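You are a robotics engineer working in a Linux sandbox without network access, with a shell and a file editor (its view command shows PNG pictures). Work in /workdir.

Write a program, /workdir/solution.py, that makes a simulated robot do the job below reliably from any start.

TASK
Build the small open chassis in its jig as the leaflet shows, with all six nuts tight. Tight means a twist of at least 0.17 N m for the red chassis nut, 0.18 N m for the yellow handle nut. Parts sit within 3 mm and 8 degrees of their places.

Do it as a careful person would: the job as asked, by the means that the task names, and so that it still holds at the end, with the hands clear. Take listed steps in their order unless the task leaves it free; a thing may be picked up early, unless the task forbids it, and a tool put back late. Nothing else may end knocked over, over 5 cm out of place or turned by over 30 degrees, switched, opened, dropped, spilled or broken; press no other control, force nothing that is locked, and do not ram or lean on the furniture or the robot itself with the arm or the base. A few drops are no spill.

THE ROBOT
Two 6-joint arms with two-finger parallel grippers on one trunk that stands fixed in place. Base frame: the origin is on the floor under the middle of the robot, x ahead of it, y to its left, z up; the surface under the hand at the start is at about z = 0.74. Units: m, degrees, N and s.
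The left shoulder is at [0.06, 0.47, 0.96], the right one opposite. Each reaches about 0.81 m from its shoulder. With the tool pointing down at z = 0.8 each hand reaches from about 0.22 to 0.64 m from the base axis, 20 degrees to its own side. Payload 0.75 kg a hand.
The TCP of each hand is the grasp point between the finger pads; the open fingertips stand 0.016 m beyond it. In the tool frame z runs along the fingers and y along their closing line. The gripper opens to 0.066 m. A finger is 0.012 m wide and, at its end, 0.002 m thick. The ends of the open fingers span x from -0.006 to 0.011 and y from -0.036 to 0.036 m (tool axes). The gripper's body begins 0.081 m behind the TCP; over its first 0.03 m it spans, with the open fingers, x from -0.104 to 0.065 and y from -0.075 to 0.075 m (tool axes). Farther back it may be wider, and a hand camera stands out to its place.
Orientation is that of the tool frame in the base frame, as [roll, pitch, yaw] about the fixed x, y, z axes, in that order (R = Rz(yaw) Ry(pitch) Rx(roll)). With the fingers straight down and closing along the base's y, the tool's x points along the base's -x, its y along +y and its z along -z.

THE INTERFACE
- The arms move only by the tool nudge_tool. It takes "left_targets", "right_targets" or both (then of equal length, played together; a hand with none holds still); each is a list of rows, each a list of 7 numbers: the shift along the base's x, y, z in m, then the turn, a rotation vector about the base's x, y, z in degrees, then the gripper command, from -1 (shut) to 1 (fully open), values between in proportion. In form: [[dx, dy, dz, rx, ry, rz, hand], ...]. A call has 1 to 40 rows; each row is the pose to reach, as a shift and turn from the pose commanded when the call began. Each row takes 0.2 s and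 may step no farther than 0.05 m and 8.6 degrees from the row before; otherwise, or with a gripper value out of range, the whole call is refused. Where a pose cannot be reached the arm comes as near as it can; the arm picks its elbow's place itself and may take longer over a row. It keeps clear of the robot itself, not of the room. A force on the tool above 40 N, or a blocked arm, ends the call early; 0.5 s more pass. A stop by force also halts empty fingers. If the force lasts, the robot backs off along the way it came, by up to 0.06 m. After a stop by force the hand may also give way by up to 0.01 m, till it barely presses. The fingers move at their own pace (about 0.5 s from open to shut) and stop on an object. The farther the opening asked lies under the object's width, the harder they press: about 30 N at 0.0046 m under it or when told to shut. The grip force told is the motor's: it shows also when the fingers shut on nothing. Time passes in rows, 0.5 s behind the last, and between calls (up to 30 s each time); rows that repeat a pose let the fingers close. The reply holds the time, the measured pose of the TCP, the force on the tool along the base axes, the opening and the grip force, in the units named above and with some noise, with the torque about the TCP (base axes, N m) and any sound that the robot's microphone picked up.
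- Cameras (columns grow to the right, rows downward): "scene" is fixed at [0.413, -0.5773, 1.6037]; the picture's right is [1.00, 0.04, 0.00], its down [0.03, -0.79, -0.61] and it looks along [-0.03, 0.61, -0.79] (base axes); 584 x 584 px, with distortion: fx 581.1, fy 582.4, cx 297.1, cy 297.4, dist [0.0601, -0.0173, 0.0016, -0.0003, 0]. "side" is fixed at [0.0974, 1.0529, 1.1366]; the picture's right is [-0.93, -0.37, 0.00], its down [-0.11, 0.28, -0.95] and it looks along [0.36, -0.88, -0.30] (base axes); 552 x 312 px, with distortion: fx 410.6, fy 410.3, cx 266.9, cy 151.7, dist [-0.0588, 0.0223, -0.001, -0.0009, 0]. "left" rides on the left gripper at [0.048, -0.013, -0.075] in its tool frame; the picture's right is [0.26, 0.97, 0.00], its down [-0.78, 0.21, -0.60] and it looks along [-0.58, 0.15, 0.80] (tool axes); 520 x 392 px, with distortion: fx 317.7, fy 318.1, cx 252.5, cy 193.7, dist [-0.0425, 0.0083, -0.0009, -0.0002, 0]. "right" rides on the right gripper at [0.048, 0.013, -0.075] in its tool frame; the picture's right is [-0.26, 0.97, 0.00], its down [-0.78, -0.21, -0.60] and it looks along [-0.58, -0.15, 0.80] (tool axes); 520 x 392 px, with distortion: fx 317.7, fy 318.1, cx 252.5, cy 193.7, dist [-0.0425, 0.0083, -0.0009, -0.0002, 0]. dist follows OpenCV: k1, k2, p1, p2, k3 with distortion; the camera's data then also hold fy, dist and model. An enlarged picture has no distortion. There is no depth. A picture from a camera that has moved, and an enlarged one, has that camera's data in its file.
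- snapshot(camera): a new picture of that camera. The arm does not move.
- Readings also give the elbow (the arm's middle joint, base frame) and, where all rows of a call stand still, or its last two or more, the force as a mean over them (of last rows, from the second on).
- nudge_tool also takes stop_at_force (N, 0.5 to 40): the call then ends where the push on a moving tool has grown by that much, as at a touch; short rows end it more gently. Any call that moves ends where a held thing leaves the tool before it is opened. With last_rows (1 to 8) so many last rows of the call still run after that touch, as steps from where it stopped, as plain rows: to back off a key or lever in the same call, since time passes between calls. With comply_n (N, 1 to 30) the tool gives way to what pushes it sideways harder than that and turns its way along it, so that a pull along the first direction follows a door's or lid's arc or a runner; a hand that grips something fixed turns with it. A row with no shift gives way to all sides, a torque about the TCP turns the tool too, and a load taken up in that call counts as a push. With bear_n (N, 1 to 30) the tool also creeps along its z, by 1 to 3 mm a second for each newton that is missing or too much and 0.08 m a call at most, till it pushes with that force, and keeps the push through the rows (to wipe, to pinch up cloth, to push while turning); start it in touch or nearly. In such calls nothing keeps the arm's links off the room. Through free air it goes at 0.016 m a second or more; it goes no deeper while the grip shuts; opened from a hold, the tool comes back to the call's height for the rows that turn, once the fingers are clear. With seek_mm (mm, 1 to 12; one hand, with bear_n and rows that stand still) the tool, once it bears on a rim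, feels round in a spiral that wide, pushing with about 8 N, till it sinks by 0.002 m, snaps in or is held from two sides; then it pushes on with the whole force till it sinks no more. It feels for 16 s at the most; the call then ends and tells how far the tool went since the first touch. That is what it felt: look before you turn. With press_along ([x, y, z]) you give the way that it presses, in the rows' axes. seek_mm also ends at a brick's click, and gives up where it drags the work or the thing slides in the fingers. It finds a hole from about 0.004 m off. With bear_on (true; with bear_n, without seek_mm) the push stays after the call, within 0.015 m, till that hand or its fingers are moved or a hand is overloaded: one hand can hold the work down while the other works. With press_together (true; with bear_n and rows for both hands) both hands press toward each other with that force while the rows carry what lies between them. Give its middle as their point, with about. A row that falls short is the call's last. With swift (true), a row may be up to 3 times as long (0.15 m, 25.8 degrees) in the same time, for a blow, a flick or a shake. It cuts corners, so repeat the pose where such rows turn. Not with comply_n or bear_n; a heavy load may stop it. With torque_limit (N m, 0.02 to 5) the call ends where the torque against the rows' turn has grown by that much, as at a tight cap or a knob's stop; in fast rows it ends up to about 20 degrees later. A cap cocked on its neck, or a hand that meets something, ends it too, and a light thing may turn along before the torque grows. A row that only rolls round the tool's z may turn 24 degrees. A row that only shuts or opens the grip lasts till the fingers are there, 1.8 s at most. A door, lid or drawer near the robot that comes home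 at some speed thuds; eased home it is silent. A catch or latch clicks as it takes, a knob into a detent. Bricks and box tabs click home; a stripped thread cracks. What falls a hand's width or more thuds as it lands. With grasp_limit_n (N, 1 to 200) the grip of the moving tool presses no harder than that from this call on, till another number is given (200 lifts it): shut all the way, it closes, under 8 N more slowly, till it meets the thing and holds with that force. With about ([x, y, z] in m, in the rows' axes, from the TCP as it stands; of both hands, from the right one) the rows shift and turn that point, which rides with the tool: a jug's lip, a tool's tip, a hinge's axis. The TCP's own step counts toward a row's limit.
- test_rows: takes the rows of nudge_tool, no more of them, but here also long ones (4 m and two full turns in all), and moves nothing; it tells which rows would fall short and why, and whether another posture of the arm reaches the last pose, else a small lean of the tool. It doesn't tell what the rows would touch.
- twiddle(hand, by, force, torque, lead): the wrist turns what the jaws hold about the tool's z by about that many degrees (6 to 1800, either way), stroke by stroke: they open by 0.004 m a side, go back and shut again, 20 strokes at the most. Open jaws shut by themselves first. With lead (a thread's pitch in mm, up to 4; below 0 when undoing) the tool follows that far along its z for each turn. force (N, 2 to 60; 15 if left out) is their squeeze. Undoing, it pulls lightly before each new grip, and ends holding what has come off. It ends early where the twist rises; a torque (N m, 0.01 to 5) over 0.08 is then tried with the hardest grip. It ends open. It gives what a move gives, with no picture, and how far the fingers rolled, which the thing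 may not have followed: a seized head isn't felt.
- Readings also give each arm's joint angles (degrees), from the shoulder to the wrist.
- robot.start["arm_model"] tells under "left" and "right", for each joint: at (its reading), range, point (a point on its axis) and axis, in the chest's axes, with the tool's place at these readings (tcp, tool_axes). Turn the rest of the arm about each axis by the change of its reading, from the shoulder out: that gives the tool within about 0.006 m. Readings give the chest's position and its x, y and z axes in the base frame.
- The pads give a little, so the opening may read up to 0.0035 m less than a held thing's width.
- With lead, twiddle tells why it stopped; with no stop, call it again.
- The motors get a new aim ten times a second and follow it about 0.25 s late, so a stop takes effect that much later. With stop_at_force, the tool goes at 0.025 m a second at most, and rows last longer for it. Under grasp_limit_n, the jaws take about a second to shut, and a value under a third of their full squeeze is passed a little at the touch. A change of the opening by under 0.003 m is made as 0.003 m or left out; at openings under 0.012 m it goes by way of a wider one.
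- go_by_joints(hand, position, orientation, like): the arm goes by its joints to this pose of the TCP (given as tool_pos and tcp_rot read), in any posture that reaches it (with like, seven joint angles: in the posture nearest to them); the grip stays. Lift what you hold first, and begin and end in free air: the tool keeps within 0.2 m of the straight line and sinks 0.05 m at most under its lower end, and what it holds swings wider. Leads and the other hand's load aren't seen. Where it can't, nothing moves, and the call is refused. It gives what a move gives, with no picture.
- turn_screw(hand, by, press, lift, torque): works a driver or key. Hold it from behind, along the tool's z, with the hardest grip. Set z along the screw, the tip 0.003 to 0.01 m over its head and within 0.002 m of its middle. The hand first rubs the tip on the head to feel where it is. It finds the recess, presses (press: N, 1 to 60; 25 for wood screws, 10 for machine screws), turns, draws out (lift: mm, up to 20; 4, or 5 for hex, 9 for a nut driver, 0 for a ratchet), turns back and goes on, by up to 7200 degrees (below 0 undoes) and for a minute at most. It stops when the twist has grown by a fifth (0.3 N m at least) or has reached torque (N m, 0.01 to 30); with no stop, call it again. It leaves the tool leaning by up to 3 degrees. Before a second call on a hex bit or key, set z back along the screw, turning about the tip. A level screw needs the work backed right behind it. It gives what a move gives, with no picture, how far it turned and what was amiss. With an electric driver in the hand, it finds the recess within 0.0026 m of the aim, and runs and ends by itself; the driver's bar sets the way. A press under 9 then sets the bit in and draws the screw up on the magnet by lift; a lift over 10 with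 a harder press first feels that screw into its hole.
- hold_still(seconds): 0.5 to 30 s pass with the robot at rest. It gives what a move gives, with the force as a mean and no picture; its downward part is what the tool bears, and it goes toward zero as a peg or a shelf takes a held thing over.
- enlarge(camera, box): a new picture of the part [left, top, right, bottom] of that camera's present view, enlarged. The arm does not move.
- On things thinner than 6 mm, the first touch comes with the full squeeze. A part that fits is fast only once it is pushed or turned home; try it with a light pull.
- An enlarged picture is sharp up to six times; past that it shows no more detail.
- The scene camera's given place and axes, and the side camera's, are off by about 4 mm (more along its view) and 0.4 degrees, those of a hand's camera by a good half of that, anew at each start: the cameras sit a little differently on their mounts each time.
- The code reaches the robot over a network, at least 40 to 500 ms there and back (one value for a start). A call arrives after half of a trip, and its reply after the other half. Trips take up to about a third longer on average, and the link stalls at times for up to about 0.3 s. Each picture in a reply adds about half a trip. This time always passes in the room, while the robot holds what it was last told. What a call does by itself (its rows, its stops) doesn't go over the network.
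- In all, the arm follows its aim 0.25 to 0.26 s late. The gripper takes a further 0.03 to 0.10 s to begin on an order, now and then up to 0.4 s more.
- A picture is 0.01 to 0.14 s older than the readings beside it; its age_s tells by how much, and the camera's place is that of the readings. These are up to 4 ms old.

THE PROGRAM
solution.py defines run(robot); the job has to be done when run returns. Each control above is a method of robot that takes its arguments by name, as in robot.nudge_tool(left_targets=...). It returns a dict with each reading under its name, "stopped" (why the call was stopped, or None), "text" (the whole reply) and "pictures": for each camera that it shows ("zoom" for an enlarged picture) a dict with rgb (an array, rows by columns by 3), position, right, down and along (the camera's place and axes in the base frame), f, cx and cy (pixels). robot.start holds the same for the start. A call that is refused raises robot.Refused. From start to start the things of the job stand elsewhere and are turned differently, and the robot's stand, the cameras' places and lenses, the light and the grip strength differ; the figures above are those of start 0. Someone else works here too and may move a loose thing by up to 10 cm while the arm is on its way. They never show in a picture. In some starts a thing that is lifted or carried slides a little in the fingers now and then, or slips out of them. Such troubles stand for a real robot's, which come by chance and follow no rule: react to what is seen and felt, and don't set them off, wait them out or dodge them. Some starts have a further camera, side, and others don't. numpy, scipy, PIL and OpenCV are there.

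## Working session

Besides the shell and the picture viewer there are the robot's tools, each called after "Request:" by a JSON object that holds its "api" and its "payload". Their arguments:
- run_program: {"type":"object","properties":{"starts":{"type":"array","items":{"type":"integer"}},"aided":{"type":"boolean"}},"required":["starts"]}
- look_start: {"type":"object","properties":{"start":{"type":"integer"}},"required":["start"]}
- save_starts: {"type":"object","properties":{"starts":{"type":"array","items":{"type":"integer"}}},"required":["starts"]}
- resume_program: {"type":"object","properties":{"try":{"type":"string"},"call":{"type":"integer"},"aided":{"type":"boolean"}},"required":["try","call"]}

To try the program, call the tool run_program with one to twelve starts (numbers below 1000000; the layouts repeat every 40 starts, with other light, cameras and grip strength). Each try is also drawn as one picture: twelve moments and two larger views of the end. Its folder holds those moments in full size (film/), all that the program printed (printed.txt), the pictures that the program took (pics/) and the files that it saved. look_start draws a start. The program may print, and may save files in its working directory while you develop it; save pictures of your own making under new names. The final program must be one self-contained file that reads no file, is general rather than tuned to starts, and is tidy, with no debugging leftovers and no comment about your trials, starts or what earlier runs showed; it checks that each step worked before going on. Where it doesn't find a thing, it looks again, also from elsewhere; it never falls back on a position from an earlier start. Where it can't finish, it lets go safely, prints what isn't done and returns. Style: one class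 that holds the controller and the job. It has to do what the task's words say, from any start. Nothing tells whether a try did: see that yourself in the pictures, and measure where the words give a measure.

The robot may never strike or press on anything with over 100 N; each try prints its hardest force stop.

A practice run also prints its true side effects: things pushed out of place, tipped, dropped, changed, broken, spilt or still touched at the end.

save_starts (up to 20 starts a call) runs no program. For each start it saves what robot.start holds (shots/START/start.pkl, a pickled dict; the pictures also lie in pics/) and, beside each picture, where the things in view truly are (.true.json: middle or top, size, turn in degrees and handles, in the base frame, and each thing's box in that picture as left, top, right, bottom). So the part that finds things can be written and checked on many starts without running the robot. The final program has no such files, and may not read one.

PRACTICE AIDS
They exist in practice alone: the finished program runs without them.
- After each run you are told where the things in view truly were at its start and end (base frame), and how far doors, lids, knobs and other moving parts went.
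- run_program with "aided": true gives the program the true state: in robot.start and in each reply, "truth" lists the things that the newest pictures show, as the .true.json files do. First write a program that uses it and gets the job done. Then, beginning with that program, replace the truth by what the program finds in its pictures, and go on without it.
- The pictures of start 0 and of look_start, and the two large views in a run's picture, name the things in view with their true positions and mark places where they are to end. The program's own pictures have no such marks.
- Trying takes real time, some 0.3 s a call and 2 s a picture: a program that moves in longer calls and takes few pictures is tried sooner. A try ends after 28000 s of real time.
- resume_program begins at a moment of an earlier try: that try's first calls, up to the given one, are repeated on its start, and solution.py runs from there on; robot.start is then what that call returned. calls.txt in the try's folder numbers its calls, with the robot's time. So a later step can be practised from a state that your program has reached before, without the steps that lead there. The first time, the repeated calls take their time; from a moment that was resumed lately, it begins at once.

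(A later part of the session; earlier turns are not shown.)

Request:
{"api": "run_program", "payload": {"starts": [0,2,5,12,15,19,43,46,50,54,56,58]}}

```text
start 0: the program ran to its end; ended at 3716 s after 1944 calls; force stops 0; side effects: none; picture: runs/027_start0/film.png
truly, at the start (base frame, m): chassis foot middle [0.298, 0.329, 0.773], turned -86.0 degrees; chassis foot middle [0.303, 0.027, 0.773], turned 134.0 degrees; chassis foot middle [0.352, 0.258, 0.773], turned -58.0 degrees; chassis foot middle [0.533, -0.024, 0.773], turned -162.0 degrees; long black rail middle [0.429, 0.329, 0.755], turned 1.0 degrees; black cross rail middle [0.496, 0.438, 0.791], turned 13.0 degrees; silver upright middle [0.319, 0.455, 0.77], turned -45.0 degrees; blue board carrier middle [0.495, -0.078, 0.748], turned 0.0 degrees; long black rail middle [0.461, 0.377, 0.755], turned 2.0 degrees; black cross rail middle [0.55, 0.542, 0.791], turned -21.0 degrees; silver upright middle [0.625, 0.405, 0.77], turned 64.0 degrees; blue board carrier middle [0.561, -0.189, 0.748], turned -16.0 degrees; orange carrying handle middle [0.379, -0.033, 0.758], turned 5.0 degrees; red chassis nut middle [0.315, -0.109, 0.747], turned -87.0 degrees; red chassis nut middle [0.641, -0.127, 0.747], turned 156.0 degrees; red chassis nut middle [0.386, -0.107, 0.747], turned 89.0 degrees
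truly, at the end (base frame, m): chassis foot middle [0.54, 0.24, 0.781], turned -92.0 degrees; chassis foot middle [0.54, 0.06, 0.781], turned 178.0 degrees; chassis foot middle [0.42, 0.06, 0.781], turned -2.0 degrees; chassis foot middle [0.42, 0.24, 0.781], turned 178.0 degrees; long black rail middle [0.421, 0.151, 0.778], turned 90.0 degrees; black cross rail middle [0.48, 0.06, 0.834], turned 0.0 degrees; silver upright middle [0.48, 0.239, 0.833], turned -90.0 degrees; blue board carrier middle [0.481, 0.115, 0.791], turned 179.0 degrees; long black rail middle [0.54, 0.149, 0.778], turned -90.0 degrees; black cross rail middle [0.48, 0.24, 0.834], turned 0.0 degrees; silver upright middle [0.48, 0.06, 0.833], turned 90.0 degrees; blue board carrier middle [0.481, 0.185, 0.791], turned 179.0 degrees; orange carrying handle middle [0.481, 0.149, 0.881], turned -90.0 degrees; red chassis nut middle [0.54, 0.06, 0.81], turned -112.0 degrees; red chassis nut middle [0.42, 0.24, 0.81], turned 145.0 degrees; red chassis nut middle [0.42, 0.06, 0.81], turned 80.0 degrees
289 505s stopped in row 6 (left hand): the held thing left the tool; the commanded pose is now the measured one
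314 585s the cameras do not see the long rail where it should be
321 602s the cameras do not see the long rail where it should be
328 617s the cameras do not see the long rail where it should be
335 636s the cameras do not see the long rail where it should be
342 656s the cameras do not see the long rail where it should be
The chassis is built and its six nuts are tight.
end 1944 3716.3 19 6

start 2: the program ran to its end; ended at 3272 s after 2098 calls; force stops 0; side effects: none; picture: runs/027_start2/film.png
truly, at the start (base frame, m): chassis foot middle [0.298, 0.116, 0.773], turned 171.0 degrees; chassis foot middle [0.306, 0.06, 0.773], turned -136.0 degrees; chassis foot middle [0.326, -0.166, 0.773], turned -121.0 degrees; chassis foot middle [0.417, -0.292, 0.773], turned 110.0 degrees; long black rail middle [0.435, 0.182, 0.755], turned 1.0 degrees; black cross rail middle [0.496, 0.301, 0.791], turned -4.0 degrees; silver upright middle [0.697, 0.244, 0.77], turned -151.0 degrees; blue board carrier middle [0.503, -0.221, 0.748], turned -7.0 degrees; long black rail middle [0.501, 0.237, 0.755], turned -8.0 degrees; black cross rail middle [0.523, 0.372, 0.791], turned -15.0 degrees; silver upright middle [0.408, 0.139, 0.77], turned -28.0 degrees; blue board carrier middle [0.537, -0.299, 0.748], turned 0.0 degrees; orange carrying handle middle [0.471, -0.154, 0.758], turned 1.0 degrees; red chassis nut middle [0.354, -0.284, 0.747], turned 84.0 degrees; red chassis nut middle [0.402, -0.401, 0.747], turned -35.0 degrees; red chassis nut middle [0.53, -0.341, 0.747], turned -8.0 degrees
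truly, at the end (base frame, m): chassis foot middle [0.54, 0.09, 0.781], turned 178.0 degrees; chassis foot middle [0.42, 0.09, 0.781], turned 178.0 degrees; chassis foot middle [0.54, -0.09, 0.781], turned 178.0 degrees; chassis foot middle [0.42, -0.09, 0.781], turned 178.0 degrees; long black rail middle [0.54, 0.0, 0.778], turned -90.0 degrees; black cross rail middle [0.481, 0.09, 0.834], turned 0.0 degrees; silver upright middle [0.48, -0.089, 0.833], turned 180.0 degrees; blue board carrier middle [0.479, 0.035, 0.791], turned 0.0 degrees; long black rail middle [0.42, 0.001, 0.778], turned 91.0 degrees; black cross rail middle [0.48, -0.089, 0.834], turned 180.0 degrees; silver upright middle [0.481, 0.091, 0.833], turned -1.0 degrees; blue board carrier middle [0.48, -0.035, 0.791], turned 0.0 degrees; orange carrying handle middle [0.48, 0.0, 0.881], turned 89.0 degrees; red chassis nut middle [0.42, -0.09, 0.81], turned 98.0 degrees; red chassis nut middle [0.54, 0.09, 0.81], turned -14.0 degrees; red chassis nut middle [0.54, -0.09, 0.81], turned 15.0 degrees
1388 2203s the cameras do not see the board carrier where it should be
1395 2221s the cameras do not see the board carrier where it should be
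1406 2249s the hand's camera does not see the board carrier
1424 2307s the board carrier is not where it was
The chassis is built and its six nuts are tight.
end 2098 3272.1 19 6

start 5: the program ran to its end; ended at 3394 s after 1960 calls; force stops 0; side effects: none; picture: runs/027_start5/film.png
truly, at the start (base frame, m): chassis foot middle [0.339, 0.255, 0.773], turned -128.0 degrees; chassis foot middle [0.303, 0.367, 0.773], turned 149.0 degrees; chassis foot middle [0.388, -0.235, 0.773], turned -70.0 degrees; chassis foot middle [0.363, 0.152, 0.773], turned 52.0 degrees; long black rail middle [0.463, 0.323, 0.755], turned 0.0 degrees; black cross rail middle [0.45, 0.453, 0.791], turned -5.0 degrees; silver upright middle [0.293, 0.449, 0.77], turned -67.0 degrees; blue board carrier middle [0.482, -0.106, 0.748], turned -5.0 degrees; long black rail middle [0.505, 0.392, 0.755], turned 1.0 degrees; black cross rail middle [0.47, 0.501, 0.791], turned -1.0 degrees; silver upright middle [0.485, 0.582, 0.77], turned 55.0 degrees; blue board carrier middle [0.666, -0.202, 0.748], turned 86.0 degrees; orange carrying handle middle [0.402, -0.038, 0.758], turned -17.0 degrees; red chassis nut middle [0.368, -0.131, 0.747], turned -22.0 degrees; red chassis nut middle [0.31, -0.158, 0.747], turned -123.0 degrees; red chassis nut middle [0.502, -0.255, 0.747], turned -176.0 degrees
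truly, at the end (base frame, m): chassis foot middle [0.42, 0.06, 0.781], turned 180.0 degrees; chassis foot middle [0.54, 0.24, 0.781], turned 178.0 degrees; chassis foot middle [0.42, 0.24, 0.781], turned -2.0 degrees; chassis foot middle [0.54, 0.06, 0.781], turned 90.0 degrees; long black rail middle [0.42, 0.15, 0.778], turned -90.0 degrees; black cross rail middle [0.48, 0.061, 0.834], turned 0.0 degrees; silver upright middle [0.48, 0.24, 0.833], turned -90.0 degrees; blue board carrier middle [0.48, 0.116, 0.791], turned -179.0 degrees; long black rail middle [0.541, 0.151, 0.778], turned -90.0 degrees; black cross rail middle [0.48, 0.241, 0.834], turned 0.0 degrees; silver upright middle [0.481, 0.06, 0.833], turned -90.0 degrees; blue board carrier middle [0.48, 0.185, 0.791], turned -180.0 degrees; orange carrying handle middle [0.48, 0.15, 0.881], turned -90.0 degrees; red chassis nut middle [0.54, 0.06, 0.81], turned -48.0 degrees; red chassis nut middle [0.54, 0.24, 0.81], turned -158.0 degrees; red chassis nut middle [0.42, 0.24, 0.81], turned -143.0 degrees
The chassis is built and its six nuts are tight.
end 1960 3393.8 19 6

start 12: the program ran to its end; ended at 3931 s after 2301 calls; force stops 0; side effects: none; picture: runs/027_start12/film.png
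truly, at the start (base frame, m): chassis foot middle [0.347, 0.054, 0.773], turned 24.0 degrees; chassis foot middle [0.494, -0.126, 0.773], turned 40.0 degrees; chassis foot middle [0.344, -0.201, 0.773], turned -118.0 degrees; chassis foot middle [0.346, -0.063, 0.773], turned 67.0 degrees; long black rail middle [0.512, 0.262, 0.755], turned -5.0 degrees; black cross rail middle [0.477, 0.395, 0.791], turned -10.0 degrees; silver upright middle [0.361, 0.525, 0.77], turned -91.0 degrees; blue board carrier middle [0.687, -0.205, 0.748], turned 81.0 degrees; long black rail middle [0.473, 0.326, 0.755], turned -8.0 degrees; black cross rail middle [0.517, 0.472, 0.791], turned -11.0 degrees; silver upright middle [0.641, 0.36, 0.77], turned 40.0 degrees; blue board carrier middle [0.509, -0.24, 0.748], turned -93.0 degrees; orange carrying handle middle [0.509, -0.076, 0.758], turned -3.0 degrees; red chassis nut middle [0.414, -0.241, 0.747], turned 92.0 degrees; red chassis nut middle [0.491, -0.391, 0.747], turned 153.0 degrees; red chassis nut middle [0.45, -0.183, 0.747], turned 137.0 degrees
truly, at the end (base frame, m): chassis foot middle [0.47, 0.01, 0.781], turned -2.0 degrees; chassis foot middle [0.47, 0.19, 0.781], turned 88.0 degrees; chassis foot middle [0.59, 0.19, 0.781], turned -92.0 degrees; chassis foot middle [0.59, 0.01, 0.781], turned -2.0 degrees; long black rail middle [0.59, 0.099, 0.778], turned -90.0 degrees; black cross rail middle [0.53, 0.19, 0.834], turned 0.0 degrees; silver upright middle [0.53, 0.189, 0.833], turned -90.0 degrees; blue board carrier middle [0.53, 0.134, 0.791], turned 179.0 degrees; long black rail middle [0.47, 0.101, 0.778], turned -90.0 degrees; black cross rail middle [0.531, 0.01, 0.834], turned 0.0 degrees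; silver upright middle [0.53, 0.011, 0.833], turned 90.0 degrees; blue board carrier middle [0.53, 0.066, 0.791], turned -1.0 degrees; orange carrying handle middle [0.531, 0.1, 0.881], turned 90.0 degrees; red chassis nut middle [0.47, 0.19, 0.81], turned 135.0 degrees; red chassis nut middle [0.47, 0.01, 0.81], turned 165.0 degrees; red chassis nut middle [0.59, 0.01, 0.81], turned 118.0 degrees
The chassis is built and its six nuts are tight.
end 2301 3931.4 19 6

start 15: the program ran to its end; ended at 2303 s after 1316 calls; force stops 0; side effects: none; picture: runs/027_start15/film.png
truly, at the start (base frame, m): chassis foot middle [0.463, 0.292, 0.773], turned -126.0 degrees; chassis foot middle [0.345, 0.159, 0.773], turned -157.0 degrees; chassis foot middle [0.412, 0.272, 0.773], turned -64.0 degrees; chassis foot middle [0.623, -0.245, 0.773], turned 2.0 degrees; long black rail middle [0.527, 0.167, 0.755], turned 4.0 degrees; black cross rail middle [0.565, 0.299, 0.791], turned -3.0 degrees; silver upright middle [0.514, 0.405, 0.77], turned 39.0 degrees; blue board carrier middle [0.669, -0.405, 0.748], turned 45.0 degrees; long black rail middle [0.517, 0.218, 0.755], turned 5.0 degrees; black cross rail middle [0.564, 0.339, 0.791], turned -2.0 degrees; silver upright middle [0.341, -0.084, 0.77], turned -5.0 degrees; blue board carrier middle [0.449, -0.286, 0.748], turned -72.0 degrees; orange carrying handle middle [0.461, -0.149, 0.758], turned -17.0 degrees; red chassis nut middle [0.574, -0.408, 0.747], turned -118.0 degrees; red chassis nut middle [0.33, -0.324, 0.747], turned -85.0 degrees; red chassis nut middle [0.37, -0.394, 0.747], turned -142.0 degrees
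truly, at the end (base frame, m): chassis foot middle [0.47, -0.09, 0.782], turned -90.0 degrees; chassis foot middle [0.59, 0.09, 0.782], turned 178.0 degrees; chassis foot middle [0.47, 0.09, 0.785], turned -95.0 degrees; chassis foot middle [0.59, -0.09, 0.782], turned -1.0 degrees; long black rail middle [0.47, -0.001, 0.78], turned -90.0 degrees; black cross rail middle [0.532, -0.09, 0.836], turned -179.0 degrees; silver upright middle [0.514, 0.405, 0.77], turned 39.0 degrees; blue board carrier middle [0.669, -0.405, 0.748], turned 45.0 degrees; long black rail middle [0.59, 0.001, 0.778], turned -90.0 degrees; black cross rail middle [0.531, 0.09, 0.836], turned 0.0 degrees; silver upright middle [0.341, -0.084, 0.77], turned -5.0 degrees; blue board carrier middle [0.449, -0.286, 0.748], turned -72.0 degrees; orange carrying handle middle [0.461, -0.149, 0.758], turned -17.0 degrees; red chassis nut middle [0.591, 0.09, 0.811], turned -113.0 degrees; red chassis nut middle [0.33, -0.324, 0.747], turned -85.0 degrees; red chassis nut middle [0.471, 0.09, 0.813], turned 120.0 degrees
1123 1999s stopped in row 10 (left hand): the held thing left the tool; the commanded pose is now the measured one
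1146 2039s stopped in row 26 (left hand): the held thing left the tool; the commanded pose is now the measured one
1168 2080s stopped in row 35 (left hand): the held thing left the tool; the commanded pose is now the measured one
1196 2135s stopped in row 22 (left hand): the held thing left the tool; the commanded pose is now the measured one
1239 2194s the red nut has not come tight
1278 2249s the red nut has not come tight
1316 2302s the red nut has not come tight
stopped early
end 1316 2302.5 11 2

start 19: the program ran to its end; ended at 4424 s after 2374 calls; force stops 0; side effects: none; picture: runs/027_start19/film.png
truly, at the start (base frame, m): chassis foot middle [0.398, 0.115, 0.773], turned -169.0 degrees; chassis foot middle [0.396, -0.02, 0.773], turned 19.0 degrees; chassis foot middle [0.338, 0.183, 0.773], turned -166.0 degrees; chassis foot middle [0.406, 0.046, 0.773], turned -72.0 degrees; long black rail middle [0.448, 0.251, 0.755], turned -8.0 degrees; black cross rail middle [0.607, 0.321, 0.791], turned -9.0 degrees; silver upright middle [0.567, 0.533, 0.77], turned -64.0 degrees; blue board carrier middle [0.732, -0.294, 0.748], turned -88.0 degrees; long black rail middle [0.432, 0.44, 0.755], turned 179.0 degrees; black cross rail middle [0.602, 0.372, 0.791], turned 2.0 degrees; silver upright middle [0.711, 0.38, 0.77], turned -50.0 degrees; blue board carrier middle [0.496, -0.381, 0.748], turned 118.0 degrees; orange carrying handle middle [0.477, -0.122, 0.758], turned 8.0 degrees; red chassis nut middle [0.377, -0.355, 0.747], turned -148.0 degrees; red chassis nut middle [0.524, -0.211, 0.747], turned -130.0 degrees; red chassis nut middle [0.526, -0.277, 0.747], turned 178.0 degrees
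truly, at the end (base frame, m): chassis foot middle [0.47, -0.04, 0.781], turned 178.0 degrees; chassis foot middle [0.59, 0.14, 0.781], turned 90.0 degrees; chassis foot middle [0.47, 0.14, 0.781], turned -92.0 degrees; chassis foot middle [0.59, -0.04, 0.781], turned -90.0 degrees; long black rail middle [0.589, 0.049, 0.778], turned -90.0 degrees; black cross rail middle [0.53, 0.139, 0.834], turned 0.0 degrees; silver upright middle [0.53, -0.039, 0.833], turned 90.0 degrees; blue board carrier middle [0.53, 0.084, 0.791], turned -1.0 degrees; long black rail middle [0.47, 0.05, 0.778], turned 90.0 degrees; black cross rail middle [0.529, -0.04, 0.834], turned 180.0 degrees; silver upright middle [0.53, 0.138, 0.833], turned 0.0 degrees; blue board carrier middle [0.53, 0.015, 0.791], turned 180.0 degrees; orange carrying handle middle [0.53, 0.05, 0.881], turned 90.0 degrees; red chassis nut middle [0.59, 0.14, 0.81], turned -147.0 degrees; red chassis nut middle [0.59, -0.04, 0.81], turned -179.0 degrees; red chassis nut middle [0.47, -0.04, 0.81], turned 180.0 degrees
287 456s the hand's camera does not see the long rail
1591 2972s the fingers did not close on the board carrier
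The chassis is built and its six nuts are tight.
end 2374 4423.8 19 6

start 43: the program ran to its end; ended at 4700 s after 2276 calls; force stops 0; side effects: fr nut2 is still touched; picture: runs/027_start43/film.png
truly, at the start (base frame, m): chassis foot middle [0.542, 0.229, 0.773], turned -30.0 degrees; chassis foot middle [0.294, 0.106, 0.773], turned -171.0 degrees; chassis foot middle [0.323, -0.266, 0.773], turned -175.0 degrees; chassis foot middle [0.332, 0.022, 0.773], turned -174.0 degrees; long black rail middle [0.379, 0.227, 0.755], turned -6.0 degrees; black cross rail middle [0.584, 0.34, 0.791], turned 2.0 degrees; silver upright middle [0.383, 0.452, 0.77], turned -106.0 degrees; blue board carrier middle [0.554, -0.302, 0.748], turned 6.0 degrees; long black rail middle [0.466, 0.289, 0.755], turned 7.0 degrees; black cross rail middle [0.524, 0.448, 0.791], turned -23.0 degrees; silver upright middle [0.349, 0.164, 0.77], turned 58.0 degrees; blue board carrier middle [0.563, -0.206, 0.748], turned 173.0 degrees; orange carrying handle middle [0.427, -0.111, 0.758], turned -23.0 degrees; red chassis nut middle [0.328, -0.22, 0.747], turned -48.0 degrees; red chassis nut middle [0.387, -0.251, 0.747], turned 48.0 degrees; red chassis nut middle [0.387, -0.321, 0.747], turned 19.0 degrees
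truly, at the end (base frame, m): chassis foot middle [0.535, 0.139, 0.787], turned -7.0 degrees; chassis foot middle [0.54, -0.041, 0.782], turned 180.0 degrees; chassis foot middle [0.42, -0.041, 0.782], turned -90.0 degrees; chassis foot middle [0.417, 0.139, 0.782], turned -90.0 degrees; long black rail middle [0.418, 0.049, 0.779], turned -90.0 degrees; black cross rail middle [0.475, 0.138, 0.84], turned 1.0 degrees; silver upright middle [0.383, 0.452, 0.77], turned -106.0 degrees; blue board carrier middle [0.554, -0.302, 0.748], turned 6.0 degrees; long black rail middle [0.538, 0.049, 0.78], turned -88.0 degrees; black cross rail middle [0.479, -0.042, 0.835], turned 0.0 degrees; silver upright middle [0.349, 0.164, 0.77], turned 58.0 degrees; blue board carrier middle [0.563, -0.206, 0.748], turned 173.0 degrees; orange carrying handle middle [0.427, -0.111, 0.758], turned -23.0 degrees; red chassis nut middle [0.328, -0.22, 0.747], turned -48.0 degrees; red chassis nut middle [0.54, -0.041, 0.811], turned 14.0 degrees; red chassis nut middle [0.535, 0.139, 0.816], turned 28.0 degrees
258 423s the hand's camera does not see the long rail
811 1402s stopped in row 9 (left hand): the held thing left the tool; the commanded pose is now the measured one
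832 1441s stopped in row 34 (left hand): the held thing left the tool; the commanded pose is now the measured one
1440 2839s the red nut does not run down
2080 4277s the red nut does not run down
stopped early
end 2276 4700.2 10 1

start 46: the program ran to its end; ended at 3612 s after 2030 calls; force stops 0; side effects: none; picture: runs/027_start46/film.png
truly, at the start (base frame, m): chassis foot middle [0.295, 0.07, 0.773], turned -55.0 degrees; chassis foot middle [0.34, 0.143, 0.773], turned -160.0 degrees; chassis foot middle [0.49, -0.149, 0.773], turned -115.0 degrees; chassis foot middle [0.539, -0.144, 0.773], turned -165.0 degrees; long black rail middle [0.462, 0.287, 0.755], turned -1.0 degrees; black cross rail middle [0.438, 0.398, 0.791], turned -2.0 degrees; silver upright middle [0.286, 0.211, 0.77], turned -16.0 degrees; blue board carrier middle [0.462, -0.072, 0.748], turned -8.0 degrees; long black rail middle [0.402, 0.332, 0.755], turned 5.0 degrees; black cross rail middle [0.393, 0.49, 0.791], turned -13.0 degrees; silver upright middle [0.308, 0.39, 0.77], turned -177.0 degrees; blue board carrier middle [0.445, -0.256, 0.748], turned -178.0 degrees; orange carrying handle middle [0.34, 0.003, 0.758], turned 89.0 degrees; red chassis nut middle [0.438, -0.156, 0.747], turned -124.0 degrees; red chassis nut middle [0.33, -0.207, 0.747], turned 163.0 degrees; red chassis nut middle [0.642, -0.228, 0.747], turned 95.0 degrees
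truly, at the end (base frame, m): chassis foot middle [0.532, 0.007, 0.787], turned -177.0 degrees; chassis foot middle [0.412, 0.014, 0.787], turned 33.0 degrees; chassis foot middle [0.42, 0.194, 0.783], turned 0.0 degrees; chassis foot middle [0.539, 0.187, 0.783], turned -90.0 degrees; long black rail middle [0.535, 0.098, 0.781], turned -92.0 degrees; black cross rail middle [0.471, 0.011, 0.84], turned -3.0 degrees; silver upright middle [0.286, 0.211, 0.77], turned -16.0 degrees; blue board carrier middle [0.462, -0.072, 0.748], turned -8.0 degrees; long black rail middle [0.416, 0.103, 0.781], turned -92.0 degrees; black cross rail middle [0.479, 0.192, 0.837], turned -4.0 degrees; silver upright middle [0.308, 0.39, 0.77], turned -177.0 degrees; blue board carrier middle [0.445, -0.256, 0.748], turned -178.0 degrees; orange carrying handle middle [0.34, 0.003, 0.758], turned 89.0 degrees; red chassis nut middle [0.438, -0.156, 0.747], turned -124.0 degrees; red chassis nut middle [0.412, 0.014, 0.816], turned 31.0 degrees; red chassis nut middle [0.642, -0.228, 0.747], turned 95.0 degrees
1152 1899s the red nut does not run down
1601 2950s the red nut does not run down
1661 3062s the red nut has not come tight
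1703 3131s the red nut has not come tight
2002 3566s stopped in row 13 (left hand): the held thing left the tool; the commanded pose is now the measured one
2017 3589s the cameras do not see the red nut where it should be
2030 3611s the cameras do not see the red nut where it should be
stopped early
end 2030 3611.0 10 1

start 50: the program ran to its end; ended at 3045 s after 1620 calls; force stops 0; side effects: none; picture: runs/027_start50/film.png
truly, at the start (base frame, m): chassis foot middle [0.328, 0.405, 0.773], turned -133.0 degrees; chassis foot middle [0.261, 0.15, 0.773], turned 6.0 degrees; chassis foot middle [0.253, -0.162, 0.773], turned -170.0 degrees; chassis foot middle [0.311, -0.158, 0.773], turned -24.0 degrees; long black rail middle [0.386, 0.286, 0.755], turned -3.0 degrees; black cross rail middle [0.512, 0.391, 0.791], turned 0.0 degrees; silver upright middle [0.23, 0.391, 0.77], turned 61.0 degrees; blue board carrier middle [0.434, -0.13, 0.748], turned -5.0 degrees; long black rail middle [0.409, 0.342, 0.755], turned 3.0 degrees; black cross rail middle [0.465, 0.452, 0.791], turned 2.0 degrees; silver upright middle [0.352, 0.571, 0.77], turned 77.0 degrees; blue board carrier middle [0.46, -0.189, 0.748], turned 11.0 degrees; orange carrying handle middle [0.333, -0.028, 0.758], turned 169.0 degrees; red chassis nut middle [0.45, -0.303, 0.747], turned 113.0 degrees; red chassis nut middle [0.399, -0.276, 0.747], turned 19.0 degrees; red chassis nut middle [0.634, -0.161, 0.747], turned 40.0 degrees
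truly, at the end (base frame, m): chassis foot middle [0.37, 0.01, 0.781], turned 179.0 degrees; chassis foot middle [0.49, 0.01, 0.781], turned 89.0 degrees; chassis foot middle [0.37, 0.19, 0.781], turned 178.0 degrees; chassis foot middle [0.49, 0.19, 0.781], turned -2.0 degrees; long black rail middle [0.37, 0.1, 0.778], turned -90.0 degrees; black cross rail middle [0.43, 0.19, 0.834], turned 0.0 degrees; silver upright middle [0.43, 0.19, 0.833], turned 90.0 degrees; blue board carrier middle [0.43, 0.065, 0.791], turned 0.0 degrees; long black rail middle [0.49, 0.101, 0.778], turned -90.0 degrees; black cross rail middle [0.43, 0.011, 0.834], turned 0.0 degrees; silver upright middle [0.43, 0.011, 0.833], turned 0.0 degrees; blue board carrier middle [0.431, 0.135, 0.791], turned -180.0 degrees; orange carrying handle middle [0.324, -0.026, 0.754], turned 167.0 degrees; red chassis nut middle [0.49, 0.19, 0.81], turned 110.0 degrees; red chassis nut middle [0.37, 0.01, 0.81], turned 21.0 degrees; red chassis nut middle [0.37, 0.19, 0.81], turned 77.0 degrees
706 1262s the left hand is held up on its way
1321 2326s stopped in row 4 (right hand): the held thing left the tool; the commanded pose is now the measured one
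1530 2660s stopped in row 5 (left hand): the held thing left the tool; the commanded pose is now the measured one
1597 2960s the fingers did not close on the handle
1608 3017s no hand can get at a handle
1614 3031s no hand can get at a handle
1620 3045s no hand can get at a handle
stopped early
end 1620 3044.8 16 4

start 54: the program ran to its end; ended at 3582 s after 1981 calls; force stops 0; side effects: none; picture: runs/027_start54/film.png
truly, at the start (base frame, m): chassis foot middle [0.287, -0.023, 0.773], turned 130.0 degrees; chassis foot middle [0.32, -0.084, 0.773], turned -96.0 degrees; chassis foot middle [0.302, 0.031, 0.773], turned -87.0 degrees; chassis foot middle [0.319, -0.164, 0.773], turned 107.0 degrees; long black rail middle [0.553, 0.502, 0.755], turned 168.0 degrees; black cross rail middle [0.527, 0.33, 0.791], turned 5.0 degrees; silver upright middle [0.279, 0.205, 0.77], turned -38.0 degrees; blue board carrier middle [0.643, -0.277, 0.748], turned -11.0 degrees; long black rail middle [0.4, 0.266, 0.755], turned 7.0 degrees; black cross rail middle [0.338, 0.42, 0.791], turned -33.0 degrees; silver upright middle [0.26, 0.064, 0.77], turned 21.0 degrees; blue board carrier middle [0.438, -0.352, 0.748], turned -168.0 degrees; orange carrying handle middle [0.41, -0.122, 0.758], turned 0.0 degrees; red chassis nut middle [0.425, -0.281, 0.747], turned 175.0 degrees; red chassis nut middle [0.245, -0.291, 0.747], turned -139.0 degrees; red chassis nut middle [0.515, -0.219, 0.747], turned -85.0 degrees
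truly, at the end (base frame, m): chassis foot middle [0.49, -0.04, 0.781], turned 88.0 degrees; chassis foot middle [0.37, 0.14, 0.781], turned -91.0 degrees; chassis foot middle [0.49, 0.14, 0.781], turned -2.0 degrees; chassis foot middle [0.37, -0.04, 0.781], turned 178.0 degrees; long black rail middle [0.49, 0.05, 0.778], turned 90.0 degrees; black cross rail middle [0.431, -0.041, 0.834], turned 0.0 degrees; silver upright middle [0.43, 0.14, 0.833], turned 0.0 degrees; blue board carrier middle [0.43, 0.016, 0.791], turned 0.0 degrees; long black rail middle [0.37, 0.05, 0.778], turned -90.0 degrees; black cross rail middle [0.43, 0.14, 0.834], turned 0.0 degrees; silver upright middle [0.431, -0.04, 0.833], turned 0.0 degrees; blue board carrier middle [0.43, 0.085, 0.791], turned 0.0 degrees; orange carrying handle middle [0.431, 0.05, 0.881], turned 90.0 degrees; red chassis nut middle [0.37, -0.04, 0.81], turned -174.0 degrees; red chassis nut middle [0.37, 0.14, 0.81], turned 136.0 degrees; red chassis nut middle [0.49, -0.04, 0.81], turned -78.0 degrees
The chassis is built and its six nuts are tight.
end 1981 3581.8 19 6

start 56: the program ran to its end; ended at 1751 s after 1064 calls; force stops 0; side effects: none; picture: runs/027_start56/film.png
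truly, at the start (base frame, m): chassis foot middle [0.252, 0.395, 0.773], turned -59.0 degrees; chassis foot middle [0.305, 0.225, 0.773], turned -66.0 degrees; chassis foot middle [0.277, -0.189, 0.773], turned 127.0 degrees; chassis foot middle [0.243, -0.075, 0.773], turned 64.0 degrees; long black rail middle [0.384, 0.285, 0.755], turned 0.0 degrees; black cross rail middle [0.492, 0.399, 0.791], turned -9.0 degrees; silver upright middle [0.377, 0.523, 0.77], turned 28.0 degrees; blue board carrier middle [0.437, -0.134, 0.748], turned 4.0 degrees; long black rail middle [0.318, 0.339, 0.755], turned -173.0 degrees; black cross rail middle [0.543, 0.468, 0.791], turned -13.0 degrees; silver upright middle [0.258, 0.515, 0.77], turned -20.0 degrees; blue board carrier middle [0.482, -0.208, 0.748], turned 2.0 degrees; orange carrying handle middle [0.405, -0.056, 0.758], turned -14.0 degrees; red chassis nut middle [0.332, -0.182, 0.747], turned -31.0 degrees; red chassis nut middle [0.389, -0.257, 0.747], turned -39.0 degrees; red chassis nut middle [0.276, -0.314, 0.747], turned -77.0 degrees
truly, at the end (base frame, m): chassis foot middle [0.49, 0.19, 0.782], turned -92.0 degrees; chassis foot middle [0.49, 0.01, 0.781], turned -91.0 degrees; chassis foot middle [0.37, 0.01, 0.781], turned 179.0 degrees; chassis foot middle [0.37, 0.19, 0.781], turned 90.0 degrees; long black rail middle [0.491, 0.1, 0.778], turned -90.0 degrees; black cross rail middle [0.431, 0.011, 0.834], turned 0.0 degrees; silver upright middle [0.377, 0.523, 0.77], turned 28.0 degrees; blue board carrier middle [0.437, -0.134, 0.748], turned 4.0 degrees; long black rail middle [0.37, 0.1, 0.778], turned 90.0 degrees; black cross rail middle [0.431, 0.19, 0.834], turned 0.0 degrees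; silver upright middle [0.258, 0.515, 0.77], turned -20.0 degrees; blue board carrier middle [0.482, -0.208, 0.748], turned 2.0 degrees; orange carrying handle middle [0.405, -0.056, 0.758], turned -14.0 degrees; red chassis nut middle [0.328, -0.076, 0.747], turned 12.0 degrees; red chassis nut middle [0.49, 0.01, 0.81], turned -7.0 degrees; red chassis nut middle [0.37, 0.01, 0.81], turned -66.0 degrees
854 1353s the hand's camera does not see the red nut
1032 1646s no hand can get at a red nut
1040 1672s no hand can get at a red nut
1046 1693s no hand can get at a red nut
1052 1713s no hand can get at a red nut
1058 1732s no hand can get at a red nut
1064 1751s no hand can get at a red nut
stopped early
end 1064 1751.2 11 3

start 58: the program ran to its end; ended at 2861 s after 1907 calls; force stops 0; side effects: none; picture: runs/027_start58/film.png
truly, at the start (base frame, m): chassis foot middle [0.252, 0.027, 0.773], turned 82.0 degrees; chassis foot middle [0.299, -0.054, 0.773], turned -164.0 degrees; chassis foot middle [0.336, -0.274, 0.773], turned -37.0 degrees; chassis foot middle [0.255, -0.12, 0.773], turned -77.0 degrees; long black rail middle [0.316, 0.226, 0.755], turned 24.0 degrees; black cross rail middle [0.415, 0.326, 0.791], turned 3.0 degrees; silver upright middle [0.462, 0.261, 0.77], turned 70.0 degrees; blue board carrier middle [0.381, -0.195, 0.748], turned -7.0 degrees; long black rail middle [0.399, 0.483, 0.755], turned 161.0 degrees; black cross rail middle [0.557, 0.391, 0.791], turned 13.0 degrees; silver upright middle [0.41, 0.373, 0.77], turned 124.0 degrees; blue board carrier middle [0.562, -0.378, 0.748], turned 102.0 degrees; orange carrying handle middle [0.401, -0.13, 0.758], turned 1.0 degrees; red chassis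 nut middle [0.317, -0.428, 0.747], turned 61.0 degrees; red chassis nut middle [0.659, -0.19, 0.747], turned -1.0 degrees; red chassis nut middle [0.395, -0.248, 0.747], turned 96.0 degrees
truly, at the end (base frame, m): chassis foot middle [0.37, 0.14, 0.781], turned -1.0 degrees; chassis foot middle [0.49, 0.14, 0.781], turned -92.0 degrees; chassis foot middle [0.49, -0.04, 0.781], turned -2.0 degrees; chassis foot middle [0.37, -0.04, 0.781], turned -1.0 degrees; long black rail middle [0.37, 0.05, 0.778], turned -90.0 degrees; black cross rail middle [0.43, 0.14, 0.834], turned 0.0 degrees; silver upright middle [0.43, 0.141, 0.833], turned 90.0 degrees; blue board carrier middle [0.429, 0.014, 0.791], turned 0.0 degrees; long black rail middle [0.489, 0.05, 0.778], turned 90.0 degrees; black cross rail middle [0.429, -0.04, 0.834], turned 0.0 degrees; silver upright middle [0.43, -0.04, 0.833], turned 90.0 degrees; blue board carrier middle [0.43, 0.086, 0.791], turned 180.0 degrees; orange carrying handle middle [0.429, 0.051, 0.881], turned 90.0 degrees; red chassis nut middle [0.37, -0.04, 0.81], turned 119.0 degrees; red chassis nut middle [0.37, 0.14, 0.81], turned -28.0 degrees; red chassis nut middle [0.49, 0.14, 0.81], turned 124.0 degrees
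The chassis is built and its six nuts are tight.
end 1907 2860.5 19 6
```

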